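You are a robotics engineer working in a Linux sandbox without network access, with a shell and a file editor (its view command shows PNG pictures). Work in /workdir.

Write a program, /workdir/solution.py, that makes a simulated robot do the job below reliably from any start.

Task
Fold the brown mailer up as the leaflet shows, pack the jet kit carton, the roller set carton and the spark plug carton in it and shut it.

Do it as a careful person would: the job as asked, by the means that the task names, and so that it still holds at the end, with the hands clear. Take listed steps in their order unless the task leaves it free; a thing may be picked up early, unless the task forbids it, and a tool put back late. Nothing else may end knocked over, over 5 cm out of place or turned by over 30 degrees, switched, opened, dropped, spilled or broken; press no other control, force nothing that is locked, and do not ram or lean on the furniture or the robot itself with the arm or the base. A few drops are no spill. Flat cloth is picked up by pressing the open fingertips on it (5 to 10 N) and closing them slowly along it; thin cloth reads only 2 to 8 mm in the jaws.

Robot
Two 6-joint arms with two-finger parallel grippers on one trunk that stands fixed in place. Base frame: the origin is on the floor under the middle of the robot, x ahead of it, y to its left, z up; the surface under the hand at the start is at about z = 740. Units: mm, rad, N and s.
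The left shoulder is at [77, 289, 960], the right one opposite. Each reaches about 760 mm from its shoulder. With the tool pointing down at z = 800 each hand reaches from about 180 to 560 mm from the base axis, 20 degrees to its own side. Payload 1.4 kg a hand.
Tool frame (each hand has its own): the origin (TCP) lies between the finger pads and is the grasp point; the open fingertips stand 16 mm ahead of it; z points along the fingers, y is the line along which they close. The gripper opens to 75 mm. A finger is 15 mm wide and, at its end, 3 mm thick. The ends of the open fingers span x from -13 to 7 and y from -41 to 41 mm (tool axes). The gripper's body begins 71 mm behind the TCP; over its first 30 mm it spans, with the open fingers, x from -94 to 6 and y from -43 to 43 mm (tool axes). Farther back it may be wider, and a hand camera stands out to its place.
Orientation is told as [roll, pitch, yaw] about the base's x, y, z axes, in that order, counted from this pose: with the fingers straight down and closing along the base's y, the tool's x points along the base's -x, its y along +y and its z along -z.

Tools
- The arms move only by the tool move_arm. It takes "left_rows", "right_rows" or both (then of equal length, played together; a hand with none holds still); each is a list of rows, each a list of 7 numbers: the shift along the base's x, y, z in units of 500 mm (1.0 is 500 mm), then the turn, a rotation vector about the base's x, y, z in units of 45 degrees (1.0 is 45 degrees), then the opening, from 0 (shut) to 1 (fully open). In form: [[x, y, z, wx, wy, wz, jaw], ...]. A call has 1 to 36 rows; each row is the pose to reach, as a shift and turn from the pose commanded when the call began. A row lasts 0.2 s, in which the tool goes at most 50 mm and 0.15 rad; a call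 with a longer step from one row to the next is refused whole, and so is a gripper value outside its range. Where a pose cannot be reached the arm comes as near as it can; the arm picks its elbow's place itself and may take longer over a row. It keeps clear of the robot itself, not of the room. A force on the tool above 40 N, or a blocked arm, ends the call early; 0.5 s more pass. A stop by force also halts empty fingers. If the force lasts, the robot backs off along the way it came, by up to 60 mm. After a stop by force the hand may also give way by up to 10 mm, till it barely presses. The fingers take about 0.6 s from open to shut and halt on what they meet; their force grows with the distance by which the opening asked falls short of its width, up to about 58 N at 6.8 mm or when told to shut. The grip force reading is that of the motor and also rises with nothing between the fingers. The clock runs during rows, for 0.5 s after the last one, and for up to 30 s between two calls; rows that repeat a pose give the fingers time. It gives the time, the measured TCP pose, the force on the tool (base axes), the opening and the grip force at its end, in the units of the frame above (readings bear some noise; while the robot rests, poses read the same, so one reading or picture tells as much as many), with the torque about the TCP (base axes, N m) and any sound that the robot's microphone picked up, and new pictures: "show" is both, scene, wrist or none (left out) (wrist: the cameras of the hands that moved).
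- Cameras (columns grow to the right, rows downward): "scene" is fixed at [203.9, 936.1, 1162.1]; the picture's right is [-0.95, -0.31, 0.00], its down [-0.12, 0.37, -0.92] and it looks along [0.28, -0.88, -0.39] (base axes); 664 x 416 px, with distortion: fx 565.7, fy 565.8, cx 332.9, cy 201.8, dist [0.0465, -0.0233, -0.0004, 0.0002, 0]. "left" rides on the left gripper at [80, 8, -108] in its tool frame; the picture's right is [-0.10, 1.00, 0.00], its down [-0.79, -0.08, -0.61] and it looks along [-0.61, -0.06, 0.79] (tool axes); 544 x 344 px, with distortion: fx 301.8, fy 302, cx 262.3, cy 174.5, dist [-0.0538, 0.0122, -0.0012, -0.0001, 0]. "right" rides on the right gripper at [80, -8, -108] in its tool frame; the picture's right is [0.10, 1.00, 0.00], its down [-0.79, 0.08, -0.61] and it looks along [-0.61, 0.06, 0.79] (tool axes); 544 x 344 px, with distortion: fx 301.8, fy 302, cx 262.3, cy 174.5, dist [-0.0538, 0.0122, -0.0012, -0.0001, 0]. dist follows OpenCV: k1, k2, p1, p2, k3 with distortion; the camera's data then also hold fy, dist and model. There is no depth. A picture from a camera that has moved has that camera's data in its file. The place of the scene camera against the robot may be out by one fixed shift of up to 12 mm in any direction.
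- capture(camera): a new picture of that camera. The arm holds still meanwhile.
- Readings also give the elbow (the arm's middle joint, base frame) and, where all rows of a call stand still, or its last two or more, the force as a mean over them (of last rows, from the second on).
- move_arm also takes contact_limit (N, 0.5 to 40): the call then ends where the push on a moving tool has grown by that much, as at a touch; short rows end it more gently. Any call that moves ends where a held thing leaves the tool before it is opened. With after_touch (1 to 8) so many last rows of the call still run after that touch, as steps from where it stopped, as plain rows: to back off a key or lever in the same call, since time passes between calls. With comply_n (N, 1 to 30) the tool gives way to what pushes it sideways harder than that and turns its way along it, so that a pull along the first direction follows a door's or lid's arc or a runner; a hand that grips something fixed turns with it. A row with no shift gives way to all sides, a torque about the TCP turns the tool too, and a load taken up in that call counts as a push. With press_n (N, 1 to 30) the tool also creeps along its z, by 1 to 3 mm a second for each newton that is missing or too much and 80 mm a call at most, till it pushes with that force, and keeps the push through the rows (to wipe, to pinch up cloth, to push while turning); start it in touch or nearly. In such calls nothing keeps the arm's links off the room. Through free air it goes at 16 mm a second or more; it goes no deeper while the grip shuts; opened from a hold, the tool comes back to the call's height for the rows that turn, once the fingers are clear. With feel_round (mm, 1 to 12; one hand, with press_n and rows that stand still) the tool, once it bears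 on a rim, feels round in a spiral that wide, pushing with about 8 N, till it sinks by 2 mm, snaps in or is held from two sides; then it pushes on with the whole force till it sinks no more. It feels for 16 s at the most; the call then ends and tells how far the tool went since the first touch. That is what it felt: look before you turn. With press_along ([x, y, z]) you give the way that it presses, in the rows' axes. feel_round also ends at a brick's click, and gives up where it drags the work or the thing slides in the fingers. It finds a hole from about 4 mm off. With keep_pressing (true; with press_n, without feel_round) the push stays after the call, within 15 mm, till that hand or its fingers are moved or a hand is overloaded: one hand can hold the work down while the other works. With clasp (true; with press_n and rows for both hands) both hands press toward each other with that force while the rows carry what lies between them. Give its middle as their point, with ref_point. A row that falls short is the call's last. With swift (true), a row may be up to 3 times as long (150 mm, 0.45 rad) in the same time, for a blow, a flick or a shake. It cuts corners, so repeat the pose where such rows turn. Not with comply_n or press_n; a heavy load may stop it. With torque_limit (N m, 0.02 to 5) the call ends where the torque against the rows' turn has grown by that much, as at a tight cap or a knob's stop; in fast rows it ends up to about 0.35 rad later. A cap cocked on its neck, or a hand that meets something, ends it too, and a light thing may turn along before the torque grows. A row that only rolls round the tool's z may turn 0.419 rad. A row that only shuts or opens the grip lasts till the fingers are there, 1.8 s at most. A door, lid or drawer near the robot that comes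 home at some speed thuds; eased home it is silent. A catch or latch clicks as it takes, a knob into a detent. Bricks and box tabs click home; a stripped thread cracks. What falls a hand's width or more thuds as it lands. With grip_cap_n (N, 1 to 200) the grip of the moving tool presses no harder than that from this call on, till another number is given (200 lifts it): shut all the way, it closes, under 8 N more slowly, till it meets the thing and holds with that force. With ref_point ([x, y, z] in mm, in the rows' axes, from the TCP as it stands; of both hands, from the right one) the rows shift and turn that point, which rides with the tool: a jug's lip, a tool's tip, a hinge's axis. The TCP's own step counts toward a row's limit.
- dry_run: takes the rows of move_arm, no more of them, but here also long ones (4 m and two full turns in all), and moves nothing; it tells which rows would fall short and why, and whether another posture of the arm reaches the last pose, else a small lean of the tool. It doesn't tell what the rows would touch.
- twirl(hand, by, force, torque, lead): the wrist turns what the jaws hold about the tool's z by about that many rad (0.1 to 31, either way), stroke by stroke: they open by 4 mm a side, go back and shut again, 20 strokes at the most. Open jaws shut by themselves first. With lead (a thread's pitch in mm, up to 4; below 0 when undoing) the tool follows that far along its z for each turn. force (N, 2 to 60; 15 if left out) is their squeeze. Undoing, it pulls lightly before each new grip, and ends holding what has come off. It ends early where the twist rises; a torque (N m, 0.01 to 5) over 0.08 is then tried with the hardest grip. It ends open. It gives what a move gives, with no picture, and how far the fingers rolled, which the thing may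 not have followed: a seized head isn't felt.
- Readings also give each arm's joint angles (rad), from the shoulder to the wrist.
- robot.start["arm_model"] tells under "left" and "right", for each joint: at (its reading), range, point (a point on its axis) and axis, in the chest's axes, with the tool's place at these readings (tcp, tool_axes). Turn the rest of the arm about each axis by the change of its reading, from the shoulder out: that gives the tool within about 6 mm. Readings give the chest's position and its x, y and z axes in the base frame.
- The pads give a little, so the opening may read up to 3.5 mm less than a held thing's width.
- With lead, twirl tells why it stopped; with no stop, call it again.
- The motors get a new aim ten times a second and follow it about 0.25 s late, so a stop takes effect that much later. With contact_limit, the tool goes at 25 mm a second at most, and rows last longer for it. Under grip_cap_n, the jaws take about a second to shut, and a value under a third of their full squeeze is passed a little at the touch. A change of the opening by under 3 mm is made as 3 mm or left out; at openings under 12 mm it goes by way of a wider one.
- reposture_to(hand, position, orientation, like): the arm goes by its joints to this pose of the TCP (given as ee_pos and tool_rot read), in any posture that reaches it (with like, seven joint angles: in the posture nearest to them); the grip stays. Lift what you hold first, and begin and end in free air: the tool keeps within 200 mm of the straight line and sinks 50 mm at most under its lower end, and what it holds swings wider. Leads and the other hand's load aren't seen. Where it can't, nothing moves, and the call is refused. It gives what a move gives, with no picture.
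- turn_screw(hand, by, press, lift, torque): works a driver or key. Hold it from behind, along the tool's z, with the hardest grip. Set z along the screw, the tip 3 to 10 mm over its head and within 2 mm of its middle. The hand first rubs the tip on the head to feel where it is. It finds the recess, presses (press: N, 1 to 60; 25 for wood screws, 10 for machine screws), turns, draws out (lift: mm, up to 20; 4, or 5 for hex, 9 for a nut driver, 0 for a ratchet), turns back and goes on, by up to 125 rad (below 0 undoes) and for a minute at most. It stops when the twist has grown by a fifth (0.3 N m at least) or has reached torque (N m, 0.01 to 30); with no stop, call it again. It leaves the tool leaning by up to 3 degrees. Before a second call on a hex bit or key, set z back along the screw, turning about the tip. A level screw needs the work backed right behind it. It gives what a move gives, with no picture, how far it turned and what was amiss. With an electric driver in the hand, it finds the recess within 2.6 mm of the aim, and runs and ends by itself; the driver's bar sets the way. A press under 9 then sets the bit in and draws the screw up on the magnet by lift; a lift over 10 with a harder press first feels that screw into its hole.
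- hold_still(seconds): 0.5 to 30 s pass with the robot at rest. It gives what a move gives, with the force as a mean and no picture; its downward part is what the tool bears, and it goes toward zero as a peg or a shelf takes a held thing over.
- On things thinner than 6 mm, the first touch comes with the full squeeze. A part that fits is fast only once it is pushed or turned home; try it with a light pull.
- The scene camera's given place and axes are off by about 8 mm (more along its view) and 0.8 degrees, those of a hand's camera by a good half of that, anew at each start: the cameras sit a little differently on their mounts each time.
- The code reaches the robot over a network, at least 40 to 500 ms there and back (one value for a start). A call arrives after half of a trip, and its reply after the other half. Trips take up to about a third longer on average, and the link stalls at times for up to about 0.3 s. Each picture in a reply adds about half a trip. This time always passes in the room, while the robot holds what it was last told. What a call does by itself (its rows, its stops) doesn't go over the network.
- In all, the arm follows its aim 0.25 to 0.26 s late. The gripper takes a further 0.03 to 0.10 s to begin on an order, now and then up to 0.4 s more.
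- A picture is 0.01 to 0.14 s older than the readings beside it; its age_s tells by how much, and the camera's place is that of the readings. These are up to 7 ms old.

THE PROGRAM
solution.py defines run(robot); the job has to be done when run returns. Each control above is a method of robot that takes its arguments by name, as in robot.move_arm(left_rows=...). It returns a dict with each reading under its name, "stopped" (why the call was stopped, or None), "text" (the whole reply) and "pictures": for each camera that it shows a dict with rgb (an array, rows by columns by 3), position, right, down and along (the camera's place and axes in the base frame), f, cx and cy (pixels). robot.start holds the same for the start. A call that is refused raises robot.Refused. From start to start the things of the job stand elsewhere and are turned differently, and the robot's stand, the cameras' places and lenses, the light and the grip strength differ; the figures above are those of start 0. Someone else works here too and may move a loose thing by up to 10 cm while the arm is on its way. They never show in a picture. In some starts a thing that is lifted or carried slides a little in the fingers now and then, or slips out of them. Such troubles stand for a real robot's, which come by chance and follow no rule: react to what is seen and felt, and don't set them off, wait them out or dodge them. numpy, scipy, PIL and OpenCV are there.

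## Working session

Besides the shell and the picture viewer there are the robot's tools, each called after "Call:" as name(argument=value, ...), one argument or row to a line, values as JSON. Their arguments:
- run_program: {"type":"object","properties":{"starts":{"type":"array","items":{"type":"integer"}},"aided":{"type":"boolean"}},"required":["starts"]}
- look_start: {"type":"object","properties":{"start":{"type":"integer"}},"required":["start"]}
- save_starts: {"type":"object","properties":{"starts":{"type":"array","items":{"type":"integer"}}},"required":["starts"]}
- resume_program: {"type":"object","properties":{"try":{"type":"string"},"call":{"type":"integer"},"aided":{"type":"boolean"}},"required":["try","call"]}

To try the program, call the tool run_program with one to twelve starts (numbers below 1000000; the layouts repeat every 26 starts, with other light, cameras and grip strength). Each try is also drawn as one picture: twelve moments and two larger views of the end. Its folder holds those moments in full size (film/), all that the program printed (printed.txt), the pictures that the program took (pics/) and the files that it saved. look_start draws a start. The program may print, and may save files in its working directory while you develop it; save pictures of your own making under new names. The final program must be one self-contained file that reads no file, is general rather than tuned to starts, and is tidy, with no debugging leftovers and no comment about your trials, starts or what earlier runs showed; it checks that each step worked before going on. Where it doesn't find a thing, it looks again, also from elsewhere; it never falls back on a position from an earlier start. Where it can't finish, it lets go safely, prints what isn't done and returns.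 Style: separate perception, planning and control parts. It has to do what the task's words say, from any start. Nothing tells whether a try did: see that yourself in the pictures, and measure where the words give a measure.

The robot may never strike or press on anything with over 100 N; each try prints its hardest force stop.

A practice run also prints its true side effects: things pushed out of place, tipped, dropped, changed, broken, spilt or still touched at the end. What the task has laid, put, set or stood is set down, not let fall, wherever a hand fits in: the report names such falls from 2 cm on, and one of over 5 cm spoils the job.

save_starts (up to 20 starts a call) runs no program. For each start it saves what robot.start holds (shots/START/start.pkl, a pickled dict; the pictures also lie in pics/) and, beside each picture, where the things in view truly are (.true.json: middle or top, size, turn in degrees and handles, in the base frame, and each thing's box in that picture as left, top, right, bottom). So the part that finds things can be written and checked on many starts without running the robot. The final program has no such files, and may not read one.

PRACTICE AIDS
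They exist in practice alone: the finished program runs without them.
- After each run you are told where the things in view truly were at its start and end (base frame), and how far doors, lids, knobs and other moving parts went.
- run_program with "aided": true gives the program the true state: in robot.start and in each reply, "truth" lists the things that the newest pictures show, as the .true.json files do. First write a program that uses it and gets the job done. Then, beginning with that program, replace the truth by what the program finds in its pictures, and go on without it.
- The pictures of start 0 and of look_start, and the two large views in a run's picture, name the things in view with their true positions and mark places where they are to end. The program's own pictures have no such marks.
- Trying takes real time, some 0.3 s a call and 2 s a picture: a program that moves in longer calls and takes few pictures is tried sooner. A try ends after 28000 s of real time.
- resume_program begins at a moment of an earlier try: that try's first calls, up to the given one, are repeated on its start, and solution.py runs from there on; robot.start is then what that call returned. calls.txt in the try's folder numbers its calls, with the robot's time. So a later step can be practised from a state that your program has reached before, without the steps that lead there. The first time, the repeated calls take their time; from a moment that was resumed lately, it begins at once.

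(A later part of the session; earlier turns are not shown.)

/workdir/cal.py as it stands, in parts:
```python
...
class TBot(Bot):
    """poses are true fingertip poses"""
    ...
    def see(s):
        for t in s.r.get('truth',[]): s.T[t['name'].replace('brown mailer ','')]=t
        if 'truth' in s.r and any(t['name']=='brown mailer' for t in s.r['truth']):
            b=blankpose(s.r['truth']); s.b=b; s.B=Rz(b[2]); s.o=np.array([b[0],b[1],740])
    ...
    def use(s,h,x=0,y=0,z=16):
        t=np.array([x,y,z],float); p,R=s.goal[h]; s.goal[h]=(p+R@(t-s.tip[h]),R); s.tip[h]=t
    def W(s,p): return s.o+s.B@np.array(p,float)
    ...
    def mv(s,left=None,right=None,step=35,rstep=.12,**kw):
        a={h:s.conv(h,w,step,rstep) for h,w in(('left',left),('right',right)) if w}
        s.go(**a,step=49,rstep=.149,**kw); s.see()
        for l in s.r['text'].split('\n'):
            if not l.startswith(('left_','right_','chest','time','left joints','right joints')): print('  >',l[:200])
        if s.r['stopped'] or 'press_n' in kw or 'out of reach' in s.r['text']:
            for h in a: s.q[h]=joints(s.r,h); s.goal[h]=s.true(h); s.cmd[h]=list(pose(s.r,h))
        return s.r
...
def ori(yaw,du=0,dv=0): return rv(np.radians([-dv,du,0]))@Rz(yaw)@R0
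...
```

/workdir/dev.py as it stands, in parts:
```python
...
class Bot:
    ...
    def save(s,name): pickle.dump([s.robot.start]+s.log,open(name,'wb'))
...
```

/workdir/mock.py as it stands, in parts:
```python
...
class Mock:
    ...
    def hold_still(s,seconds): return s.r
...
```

Call:
run_program(
  starts=[6],
  aided=true,
)

```text
start 6: the program ran to its end; ended at 95 s after 48 calls; force stops 0; side effects: spares box back is still touched; spares box right back ear is still touched; picture: runs/011_start6/film.png
truly, at the start (base frame, mm): brown mailer middle [373.0, 85.0, 741.0], turned -98.0 degrees; jet kit carton middle [424.0, 412.0, 748.0], turned 46.0 degrees; brown mailer inside top [377.0, 85.0, 743.0], turned -98.0 degrees; roller set carton middle [499.0, -298.0, 749.0], turned 95.0 degrees; spark plug carton middle [353.0, -313.0, 750.0], turned 102.0 degrees; brown mailer right inner wall middle [344.0, -132.0, 741.0], turned to 0.0 degrees (shut 90.0, open 0.0); brown mailer front wall middle [276.0, 98.0, 741.0], turned to 0.0 degrees (shut 90.0, open 0.0); brown mailer right wall top middle [349.0, -93.0, 741.0], turned to 0.0 degrees (shut 90.0, open 0.0); brown mailer right outer wall middle [355.0, -53.0, 741.0], turned to 0.0 degrees (shut 90.0, open 0.0); brown mailer right front ear middle [260.0, -28.0, 741.0], turned to -0.0 degrees (shut 90.0, open 0.0); brown mailer left front ear middle [295.0, 225.0, 741.0], turned to -0.0 degrees (shut 90.0, open 0.0); brown mailer left outer wall middle [392.0, 224.0, 741.0], turned to 0.0 degrees (shut 90.0, open 0.0); brown mailer right back ear middle [452.0, -54.0, 741.0], turned to 0.0 degrees (shut 90.0, open 0.0); brown mailer back wall middle [471.0, 72.0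, 741.0], turned to -0.0 degrees (shut 90.0, open 0.0); brown mailer left wall top middle [397.0, 264.0, 741.0], turned to 0.0 degrees (shut 90.0, open 0.0); brown mailer left back ear middle [486.0, 199.0, 741.0], turned to 0.0 degrees (shut 90.0, open 0.0)
truly, at the end (base frame, mm): brown mailer middle [374.0, 86.0, 742.0], turned -98.0 degrees; jet kit carton middle [424.0, 412.0, 748.0], turned 46.0 degrees; brown mailer inside top [377.0, 86.0, 743.0], turned -98.0 degrees; roller set carton middle [499.0, -298.0, 749.0], turned 95.0 degrees; spark plug carton middle [353.0, -313.0, 750.0], turned 102.0 degrees; brown mailer right back ear middle [457.0, -20.0, 769.0], turned to 102.9 degrees (shut 90.0, open 0.0); brown mailer back wall middle [471.0, 73.0, 741.0], turned to -0.0 degrees (shut 90.0, open 0.0); brown mailer left back ear middle [486.0, 200.0, 742.0], turned to 0.0 degrees (shut 90.0, open 0.0); brown mailer lid middle [566.0, 60.0, 741.0], turned to 0.0 degrees (shut 90.0, open 0.0); brown mailer left lid wing middle [582.0, 179.0, 742.0], turned to 0.0 degrees (shut 90.0, open 0.0); brown mailer left outer wall middle [392.0, 225.0, 742.0], turned to 0.0 degrees (shut 90.0, open 0.0); brown mailer right outer wall middle [355.0, -52.0, 742.0], turned to -0.0 degrees (shut 90.0, open 0.0); brown mailer right lid wing middle [550.0, -58.0, 742.0], turned to 0.0 degrees (shut 90.0, open 0.0); brown mailer left wall top middle [398.0, 265.0, 742.0], turned to -0.0 degrees (shut 90.0, open 0.0); brown mailer right wall top middle [349.0, -92.0, 742.0], turned to -0.0 degrees (shut 90.0, open 0.0); brown mailer right inner wall middle [344.0, -131.0, 742.0], turned to -0.0 degrees (shut 90.0, open 0.0)
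truly, parts that move: brown mailer right inner wall turns from 90 (shut) to 0 (open) degrees: 0 at the start, 0 to 0 on the way, -0 at the end; brown mailer front wall turns from 90 (shut) to 0 (open) degrees: 0 at the start, 0 to 0 on the way, 0 at the end; brown mailer right wall top turns from 90 (shut) to 0 (open) degrees: 0 at the start, 0 to 0 on the way, -0 at the end; brown mailer right outer wall turns from 90 (shut) to 0 (open) degrees: 0 at the start, 0 to 0 on the way, -0 at the end; brown mailer right front ear turns from 90 (shut) to 0 (open) degrees: -0 at the start, -0 to -0 on the way, -0 at the end; brown mailer left front ear turns from 90 (shut) to 0 (open) degrees: -0 at the start, -0 to -0 on the way, -0 at the end; brown mailer left outer wall turns from 90 (shut) to 0 (open) degrees: 0 at the start, 0 to 0 on the way, 0 at the end; brown mailer right back ear turns from 90 (shut) to 0 (open) degrees: 0 at the start, 0 to 140.7 on the way, 102.9 at the end
 l [93.61 46.61  1.13] err [-1.39  1.61  0.13] F [ 1.29  0.18 12.9 ] o 0.0
(8, 5) r [  91.84 -152.76   -2.99] err [0.03 3.42 0.34] F [-0.56 -5.53  4.4 ] o 74.9
[(-152.7, 2.0, 4.3), (-152.3, 2.5, 4.7), (-152.0, 5.4, 7.6), (-152.1, 7.0, 9.0), (-150.3, 14.4, 16.4), (-149.7, 16.0, 18.7), (-144.9, 26.8, 30.0), (-139.4, 34.9, 40.5)]
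rest 16.1
16.1
(25, 24.1) (45, 34.1) (35, 34.3) (25, 28.2) (15, 21.9) (0, 17.4) [0.2, 0.2, -0.4]
(50, 39.5) (70, 54.2) (60, 52.2) (50, 46.3) (40, 40.5) (25, 30.7) [-3.6, 0.2, 1.5]
(70, 53.8) (90, 76.1) (80, 72.4) (70, 62.4) (60, 54.0) (45, 45.6) [0.0, 0.5, 0.2]
(100, 86.8) (120, 108.9) (110, 105.9) (100, 94.1) (90, 85.3) (75, 71.4) [1.8, 0.8, -0.5]
(130, 119.6) (150, 140.7) (140, 137.5) (130, 126.8) (120, 117.9) (105, 102.9) [1.4, -0.2, -0.6]
102.9
102.9
102.9
102.9
```

```bash
cd /workdir
cat > solution.py <<'E'
import sys; sys.path.insert(0,'/workdir')
from cal import *
def run(robot):
    b=TBot(robot,6); W=lambda *p:b.o+b.B@np.array(p,float); B=b.B
    b.use('right',0,-37.5)
    now=lambda:b.T['right back ear']['now']
    def go(a,**kw):
        a_=np.radians(a); b.mv(right=[(W(92,-100-45*np.cos(a_)-2*np.sin(a_),45*np.sin(a_)-2*np.cos(a_)+1),B@ori(0,0,-50),1)],step=8,**kw); print((a,now()),end=' ')
    for a in(90,75,60,45,30): go(a)
    for t in(2,10,20): b.r=robot.hold_still(seconds=t); b.see(); print(now())
    for a in(60,90,120,150,165,178,150,120,90,70,50): go(a)
    print()
    for a in(60,90,120,150,165,185): go(a)
    b.r=robot.hold_still(seconds=10); print(b.r['right_ft_force'])
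    for a in(150,120,90,70,50): go(a)
    for t in(2,10,20): b.r=robot.hold_still(seconds=t); b.see(); print(now())
    b.save('log.pkl')
E
python3 mock.py 011_start6 -1
```

```text
mock ok 27 calls
```

Call:
resume_program(
  try="011_start6",
  call=44,
  aided=true,
)

```text
start 6: the program ran to its end; ended at 162 s after 34 calls; force stops 0; side effects: spares box back is still touched; picture: runs/012_start6/film.png
truly, at the start (base frame, mm): brown mailer middle [373.0, 85.0, 741.0], turned -98.0 degrees; jet kit carton middle [424.0, 412.0, 748.0], turned 46.0 degrees; brown mailer inside top [377.0, 85.0, 743.0], turned -98.0 degrees; roller set carton middle [499.0, -298.0, 749.0], turned 95.0 degrees; spark plug carton middle [353.0, -313.0, 750.0], turned 102.0 degrees; brown mailer right inner wall middle [344.0, -132.0, 741.0], turned to 0.0 degrees (shut 90.0, open 0.0); brown mailer front wall middle [276.0, 98.0, 741.0], turned to 0.0 degrees (shut 90.0, open 0.0); brown mailer right wall top middle [349.0, -93.0, 741.0], turned to 0.0 degrees (shut 90.0, open 0.0); brown mailer right outer wall middle [355.0, -53.0, 741.0], turned to 0.0 degrees (shut 90.0, open 0.0); brown mailer right front ear middle [260.0, -28.0, 741.0], turned to -0.0 degrees (shut 90.0, open 0.0); brown mailer left front ear middle [295.0, 225.0, 741.0], turned to -0.0 degrees (shut 90.0, open 0.0); brown mailer left outer wall middle [392.0, 224.0, 741.0], turned to 0.0 degrees (shut 90.0, open 0.0); brown mailer right back ear middle [452.0, -54.0, 741.0], turned to 0.0 degrees (shut 90.0, open 0.0); brown mailer back wall middle [471.0, 72.0, 741.0], turned to -0.0 degrees (shut 90.0, open 0.0); brown mailer left wall top middle [397.0, 264.0, 741.0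], turned to 0.0 degrees (shut 90.0, open 0.0); brown mailer left back ear middle [486.0, 199.0, 741.0], turned to 0.0 degrees (shut 90.0, open 0.0)
truly, at the end (base frame, mm): brown mailer middle [374.0, 86.0, 742.0], turned -98.0 degrees; jet kit carton middle [424.0, 412.0, 748.0], turned 46.0 degrees; brown mailer inside top [377.0, 86.0, 743.0], turned -98.0 degrees; roller set carton middle [499.0, -298.0, 749.0], turned 95.0 degrees; spark plug carton middle [353.0, -313.0, 750.0], turned 102.0 degrees; brown mailer back wall middle [471.0, 73.0, 741.0], turned to -0.0 degrees (shut 90.0, open 0.0); brown mailer right back ear middle [457.0, -20.0, 769.0], turned to 101.4 degrees (shut 90.0, open 0.0); brown mailer left back ear middle [486.0, 200.0, 742.0], turned to 0.0 degrees (shut 90.0, open 0.0); brown mailer lid middle [566.0, 60.0, 741.0], turned to 0.0 degrees (shut 90.0, open 0.0); brown mailer right outer wall middle [355.0, -52.0, 742.0], turned to -0.0 degrees (shut 90.0, open 0.0); brown mailer left lid wing middle [582.0, 179.0, 742.0], turned to 0.0 degrees (shut 90.0, open 0.0); brown mailer left outer wall middle [392.0, 225.0, 742.0], turned to 0.0 degrees (shut 90.0, open 0.0); brown mailer right lid wing middle [550.0, -58.0, 742.0], turned to 0.0 degrees (shut 90.0, open 0.0); brown mailer right wall top middle [349.0, -92.0, 742.0], turned to -0.0 degrees (shut 90.0, open 0.0); brown mailer right inner wall middle [344.0, -131.0, 742.0], turned to -0.0 degrees (shut 90.0, open 0.0); brown mailer left wall top middle [398.0, 265.0, 742.0], turned to -0.0 degrees (shut 90.0, open 0.0)
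truly, parts that move: brown mailer right inner wall turns from 90 (shut) to 0 (open) degrees: 0 at the start, 0 to 0 on the way, -0 at the end; brown mailer front wall turns from 90 (shut) to 0 (open) degrees: 0 at the start, 0 to 0 on the way, 0 at the end; brown mailer right wall top turns from 90 (shut) to 0 (open) degrees: 0 at the start, 0 to 0 on the way, -0 at the end; brown mailer right outer wall turns from 90 (shut) to 0 (open) degrees: 0 at the start, 0 to 0 on the way, -0 at the end; brown mailer right front ear turns from 90 (shut) to 0 (open) degrees: -0 at the start, -0 to -0 on the way, -0 at the end; brown mailer left front ear turns from 90 (shut) to 0 (open) degrees: -0 at the start, -0 to -0 on the way, -0 at the end; brown mailer left outer wall turns from 90 (shut) to 0 (open) degrees: 0 at the start, 0 to 0 on the way, 0 at the end; brown mailer right back ear turns from 90 (shut) to 0 (open) degrees: 0 at the start, 0 to 168.8 on the way, 101.4 at the end
(90, 87.3) (75, 73.4) (60, 73.2) (45, 73.2) (30, 73.2) 73.2
73.2
73.2
(60, 73.2) (90, 83.7) (120, 108.0) (150, 135.2) (165, 148.6) (178, 162.0) (150, 142.9) (120, 114.2) (90, 86.8) (70, 85.4) (50, 85.4) 
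(60, 85.4) (90, 85.4) (120, 108.1) (150, 135.8) (165, 150.1) (185, 168.8) [-0.7, 0.5, 1.3]
(150, 143.3) (120, 114.0) (90, 101.5) (70, 101.4) (50, 101.4) 101.4
101.4
101.4
```

```bash
cd /workdir
cat > solution.py <<'E'
import sys; sys.path.insert(0,'/workdir')
from cal import *
def run(robot):
    b=TBot(robot,6); W=lambda *p:b.o+b.B@np.array(p,float); B=b.B
    b.use('right',0,-37.5)
    now=lambda:b.T['right back ear']['now']
    def go(a,step=15,**kw):
        a0=go.a; go.a=a
        b.mv(right=[(W(92,-100-45*np.cos(a_)-2*np.sin(a_),45*np.sin(a_)-2*np.cos(a_)+1),B@ori(0,0,-50),1) for a_ in np.radians(np.linspace(a0,a,6)[1:])],step=step,**kw); return now()
    go.a=10
    for top in(120,160):
      for t in(0,0,0,2,4,8,16,30,60,120):
        m=go(top)
        for k in range(int(np.ceil(t/30))): b.r=robot.hold_still(seconds=min(t,30))
        print((t,m,go(40)),end=' ')
      print()
    b.save('log.pkl')
E
python3 mock.py 011_start6 14
```

```text
mock ok 40 calls
```

Call:
resume_program(
  try="011_start6",
  call=14,
  aided=true,
)

```text
start 6: the program ran to its end; ended at 602 s after 62 calls; force stops 0; side effects: spares box back is still touched; picture: runs/013_start6/film.png
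truly, at the start (base frame, mm): brown mailer middle [373.0, 85.0, 741.0], turned -98.0 degrees; jet kit carton middle [424.0, 412.0, 748.0], turned 46.0 degrees; brown mailer inside top [377.0, 85.0, 743.0], turned -98.0 degrees; roller set carton middle [499.0, -298.0, 749.0], turned 95.0 degrees; spark plug carton middle [353.0, -313.0, 750.0], turned 102.0 degrees; brown mailer right inner wall middle [344.0, -132.0, 741.0], turned to 0.0 degrees (shut 90.0, open 0.0); brown mailer front wall middle [276.0, 98.0, 741.0], turned to 0.0 degrees (shut 90.0, open 0.0); brown mailer right wall top middle [349.0, -93.0, 741.0], turned to 0.0 degrees (shut 90.0, open 0.0); brown mailer right outer wall middle [355.0, -53.0, 741.0], turned to 0.0 degrees (shut 90.0, open 0.0); brown mailer right front ear middle [260.0, -28.0, 741.0], turned to -0.0 degrees (shut 90.0, open 0.0); brown mailer left front ear middle [295.0, 225.0, 741.0], turned to -0.0 degrees (shut 90.0, open 0.0); brown mailer left outer wall middle [392.0, 224.0, 741.0], turned to 0.0 degrees (shut 90.0, open 0.0); brown mailer right back ear middle [452.0, -54.0, 741.0], turned to 0.0 degrees (shut 90.0, open 0.0); brown mailer back wall middle [471.0, 72.0, 741.0], turned to -0.0 degrees (shut 90.0, open 0.0); brown mailer left wall top middle [397.0, 264.0, 741.0], turned to 0.0 degrees (shut 90.0, open 0.0); brown mailer left back ear middle [486.0, 199.0, 741.0], turned to 0.0 degrees (shut 90.0, open 0.0)
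truly, at the end (base frame, mm): brown mailer middle [373.0, 86.0, 742.0], turned -98.0 degrees; jet kit carton middle [424.0, 412.0, 748.0], turned 46.0 degrees; brown mailer inside top [377.0, 86.0, 743.0], turned -98.0 degrees; roller set carton middle [499.0, -298.0, 749.0], turned 95.0 degrees; spark plug carton middle [353.0, -313.0, 750.0], turned 102.0 degrees; brown mailer right back ear middle [456.0, -26.0, 769.0], turned to 89.3 degrees (shut 90.0, open 0.0); brown mailer back wall middle [471.0, 73.0, 741.0], turned to -0.0 degrees (shut 90.0, open 0.0); brown mailer left back ear middle [486.0, 200.0, 742.0], turned to 0.0 degrees (shut 90.0, open 0.0); brown mailer lid middle [566.0, 60.0, 741.0], turned to 0.0 degrees (shut 90.0, open 0.0); brown mailer right outer wall middle [355.0, -52.0, 742.0], turned to -0.0 degrees (shut 90.0, open 0.0); brown mailer left lid wing middle [582.0, 179.0, 742.0], turned to 0.0 degrees (shut 90.0, open 0.0); brown mailer left outer wall middle [392.0, 225.0, 742.0], turned to 0.0 degrees (shut 90.0, open 0.0); brown mailer right lid wing middle [550.0, -58.0, 742.0], turned to 0.0 degrees (shut 90.0, open 0.0); brown mailer right wall top middle [349.0, -92.0, 742.0], turned to -0.0 degrees (shut 90.0, open 0.0); brown mailer right inner wall middle [344.0, -131.0, 742.0], turned to 0.0 degrees (shut 90.0, open 0.0); brown mailer left wall top middle [398.0, 265.0, 742.0], turned to -0.0 degrees (shut 90.0, open 0.0)
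truly, parts that move: brown mailer right inner wall turns from 90 (shut) to 0 (open) degrees: 0 at the start, 0 to 0 on the way, 0 at the end; brown mailer front wall turns from 90 (shut) to 0 (open) degrees: 0 at the start, 0 to 0 on the way, 0 at the end; brown mailer right wall top turns from 90 (shut) to 0 (open) degrees: 0 at the start, 0 to 0 on the way, -0 at the end; brown mailer right outer wall turns from 90 (shut) to 0 (open) degrees: 0 at the start, 0 to 0 on the way, -0 at the end; brown mailer right front ear turns from 90 (shut) to 0 (open) degrees: -0 at the start, -0 to -0 on the way, -0 at the end; brown mailer left front ear turns from 90 (shut) to 0 (open) degrees: -0 at the start, -0 to -0 on the way, -0 at the end; brown mailer left outer wall turns from 90 (shut) to 0 (open) degrees: 0 at the start, 0 to 0 on the way, 0 at the end; brown mailer right back ear turns from 90 (shut) to 0 (open) degrees: 0 at the start, 0 to 149.3 on the way, 89.3 at the end
(0, 109.4, 54.0) (0, 108.4, 56.2) (0, 109.9, 58.2) (2, 110.2, 62.5) (4, 109.7, 63.8) (8, 110.2, 64.5) (16, 110.4, 64.9) (30, 109.8, 64.9) (60, 108.8, 64.9) (120, 109.2, 64.9) 
(0, 148.9, 75.8) (0, 148.6, 79.3) (0, 149.3, 81.9) (2, 148.8, 86.6) (4, 148.7, 88.4) (8, 148.8, 88.8) (16, 149.3, 89.3) (30, 149.1, 89.3) (60, 148.0, 89.3) (120, 148.1, 89.3)
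```

```bash
cd /workdir && ls && cat dev.py
```

```text
__pycache__
cal.py
dev.py
film.py
mock.py
pics
runs
shots
solution.py
start0
tmp
vis.py
import numpy as np, pickle, cv2, os
from scipy.spatial.transform import Rotation as Rot
np.set_printoptions(precision=2,suppress=True,linewidth=200)
R0=np.diag([-1.,1,-1])
def rv(v): return Rot.from_rotvec(np.asarray(v,float)).as_matrix()
def lg(R): return Rot.from_matrix(R).as_rotvec()
def Rx(d): return rv([np.radians(d),0,0])
def Ry(d): return rv([0,np.radians(d),0])
def Rz(d): return rv([0,0,np.radians(d)])
def tool(rpy): return Rot.from_euler('xyz',rpy).as_matrix()@R0
def unit(v):
    v=np.asarray(v,float); return v/np.linalg.norm(v)
J=[0,1,3,4,5,6]
class Kin:
    def __init__(s,start,h):
        m=start['arm_model'][h]; c=np.array(start['chest position']); A=np.array(start['chest axes'])
        s.at=np.array(m['at'])[J]; s.rng=np.array(m['range'])[J]
        s.pt=np.array(m['point'])[J]@A+c; s.ax=np.array(m['axis'])[J]@A
        s.ax/=np.linalg.norm(s.ax,axis=1)[:,None]
        s.tcp=np.array(m['tcp'])@A+c; s.R=Rot.from_matrix((np.array(m['tool_axes'])@A).T).as_matrix()
        s.K=[np.array([[0,-a[2],a[1]],[a[2],0,-a[0]],[-a[1],a[0],0]]) for a in s.ax]
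        s.K2=[k@k for k in s.K]
    def fk(s,q):
        R=np.eye(3);t=np.zeros(3);P=np.zeros((6,3));A=np.zeros((6,3))
        for i in range(6):
            P[i]=R@s.pt[i]+t;A[i]=R@s.ax[i];d=q[i]-s.at[i]
            r=np.eye(3)+np.sin(d)*s.K[i]+(1-np.cos(d))*s.K2[i]
            R=R@r;t=P[i]-R@s.pt[i]
        return R@s.tcp+t,R@s.R,P,A
    def jac(s,q):
        p,R,P,A=s.fk(q); return np.vstack([np.cross(A,p-P).T,A.T])
    def ik(s,p,R,q=None,n=60):
        q=(s.at if q is None else q).copy()
        for _ in range(n):
            pp,RR,P,A=s.fk(q); e=np.r_[p-pp,200*lg(R@RR.T)]
            if np.abs(e).max()<.05: break
            Jm=np.vstack([np.cross(A,pp-P).T,200*A.T])
            dq=np.linalg.solve(Jm.T@Jm+100*np.eye(6),Jm.T@e); dq*=min(1,.4/np.abs(dq).max())
            q=np.clip(q+dq,s.rng[:,0],s.rng[:,1])
        return q,np.linalg.norm(e)
def pose(r,h): return np.array(r[h+'_ee_pos'],float),tool(r[h+'_tool_rot'])
def joints(r,h): return np.array(r[h+'_joint angles'])[J]
class Bot:
    def __init__(s,robot):
        s.robot=robot; s.r=robot.start; s.log=[]
        s.cmd={h:list(pose(s.r,h)) for h in('left','right')}
        s.jaw={h:min(1,s.r[h+'_opening']/75) for h in('left','right')}
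    def rows(s,h,wps,step,rstep):
        p,R=s.cmd[h]; out=[]; j=s.jaw[h]
        for w in wps:
            P=np.array(w[0],float) if w[0] is not None else p; Q=w[1] if len(w)>1 and w[1] is not None else R; jj=w[2] if len(w)>2 else j
            d=lg(Q@R.T); n=max(1,int(np.ceil(max(np.linalg.norm(P-p)/step,np.linalg.norm(d)/rstep))))
            for k in range(1,n+1): out.append((p+(P-p)*k/n,rv(d*k/n)@R,jj))
            p,R,j=P,Q,jj
        return out
    def go(s,left=None,right=None,step=40,rstep=.13,**kw):
        T={h:s.rows(h,w,step,rstep) for h,w in(('left',left),('right',right)) if w}
        n=max(len(t) for t in T.values())
        for h in T: T[h]+= [T[h][-1]]*(n-len(T[h]))
        for a in range(0,n,36):
            args={}
            for h,t in T.items():
                p,R=s.cmd[h]
                args[h+'_rows']=[[*map(float,(P-p)/500),*map(float,lg(Q@R.T)/(np.pi/4)),float(j)] for P,Q,j in t[a:a+36]]
            k=dict(kw)
            if a+36<n: k.pop('show',None)
            s.r=s.robot.move_arm(**args,**k); s.log.append(s.r)
            for h,t in T.items():
                P,Q,j=t[a:a+36][-1]; s.jaw[h]=j
                s.cmd[h]=[P,Q] if not (s.r['stopped'] or 'press_n' in kw) else list(pose(s.r,h))
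            s.r['cmd']={h:(c[0].copy(),c[1].copy()) for h,c in s.cmd.items()}
            if s.r['stopped']: break
        return s.r
    def pr(s,h,tag=''):
        p,R=pose(s.r,h); c=s.cmd[h]
        print(f"{tag} t{s.r['time']:.1f} {h[0]} p",p,'p-cmd',p-c[0],'dR',np.degrees(lg(R@c[1].T)),'F',np.array(s.r[h+'_ft_force']),'o',s.r[h+'_opening'],s.r['stopped'] or '')
    def save(s,name): pickle.dump([s.robot.start]+s.log,open(name,'wb'))
def camR(c):
    return Rot.from_matrix(np.array([c['right'],c['down'],c['along']]).T).as_matrix()
def proj(P,c,p=None,R=None):
    if p is None: p,R=c['position'],camR(c)
    d=(P-p)@R; z=d[...,2]; x=d[...,0]/z;y=d[...,1]/z
    k1,k2,p1,p2,k3=c['dist'];r=x*x+y*y;s=1+k1*r+k2*r*r
    return np.stack([(x*s+2*p1*x*y+p2*(r+2*x*x))*c['f']+c['cx'],(y*s+p1*(r+2*y*y)+2*p2*x*y)*c['fy']+c['cy']],-1),z,r
def Kmat(c): return np.array([[c['f'],0,c['cx']],[0,c['fy'],c['cy']],[0,0,1]])
def rect(c,p,R,s=1.,box=(340,-150,280,-280),z=3):
    X,Y=np.meshgrid(np.arange(box[0],box[1],-s),np.arange(box[2],box[3],-s),indexing='ij')
    uv,zz,r=proj(np.dstack([X,Y,np.full_like(X,z)]),c,p,R)
    im=cv2.remap(c['rgb'][:,:,::-1].copy(),uv[...,0].astype('f4'),uv[...,1].astype('f4'),cv2.INTER_CUBIC); im[(zz<0)|(r>2.5)]=0
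    return im
def jpath(k,q0,q1,step=.1):
    n=max(1,int(np.ceil(np.abs(q1-q0).max()/step)))
    return [k.fk(q0+(q1-q0)*i/n)[:2] for i in range(1,n+1)]
def margin(k,q): return np.minimum(q-k.rng[:,0],k.rng[:,1]-q).min()
SH={'left':np.array([60,300,960.]),'right':np.array([60,-300,960.])}
```

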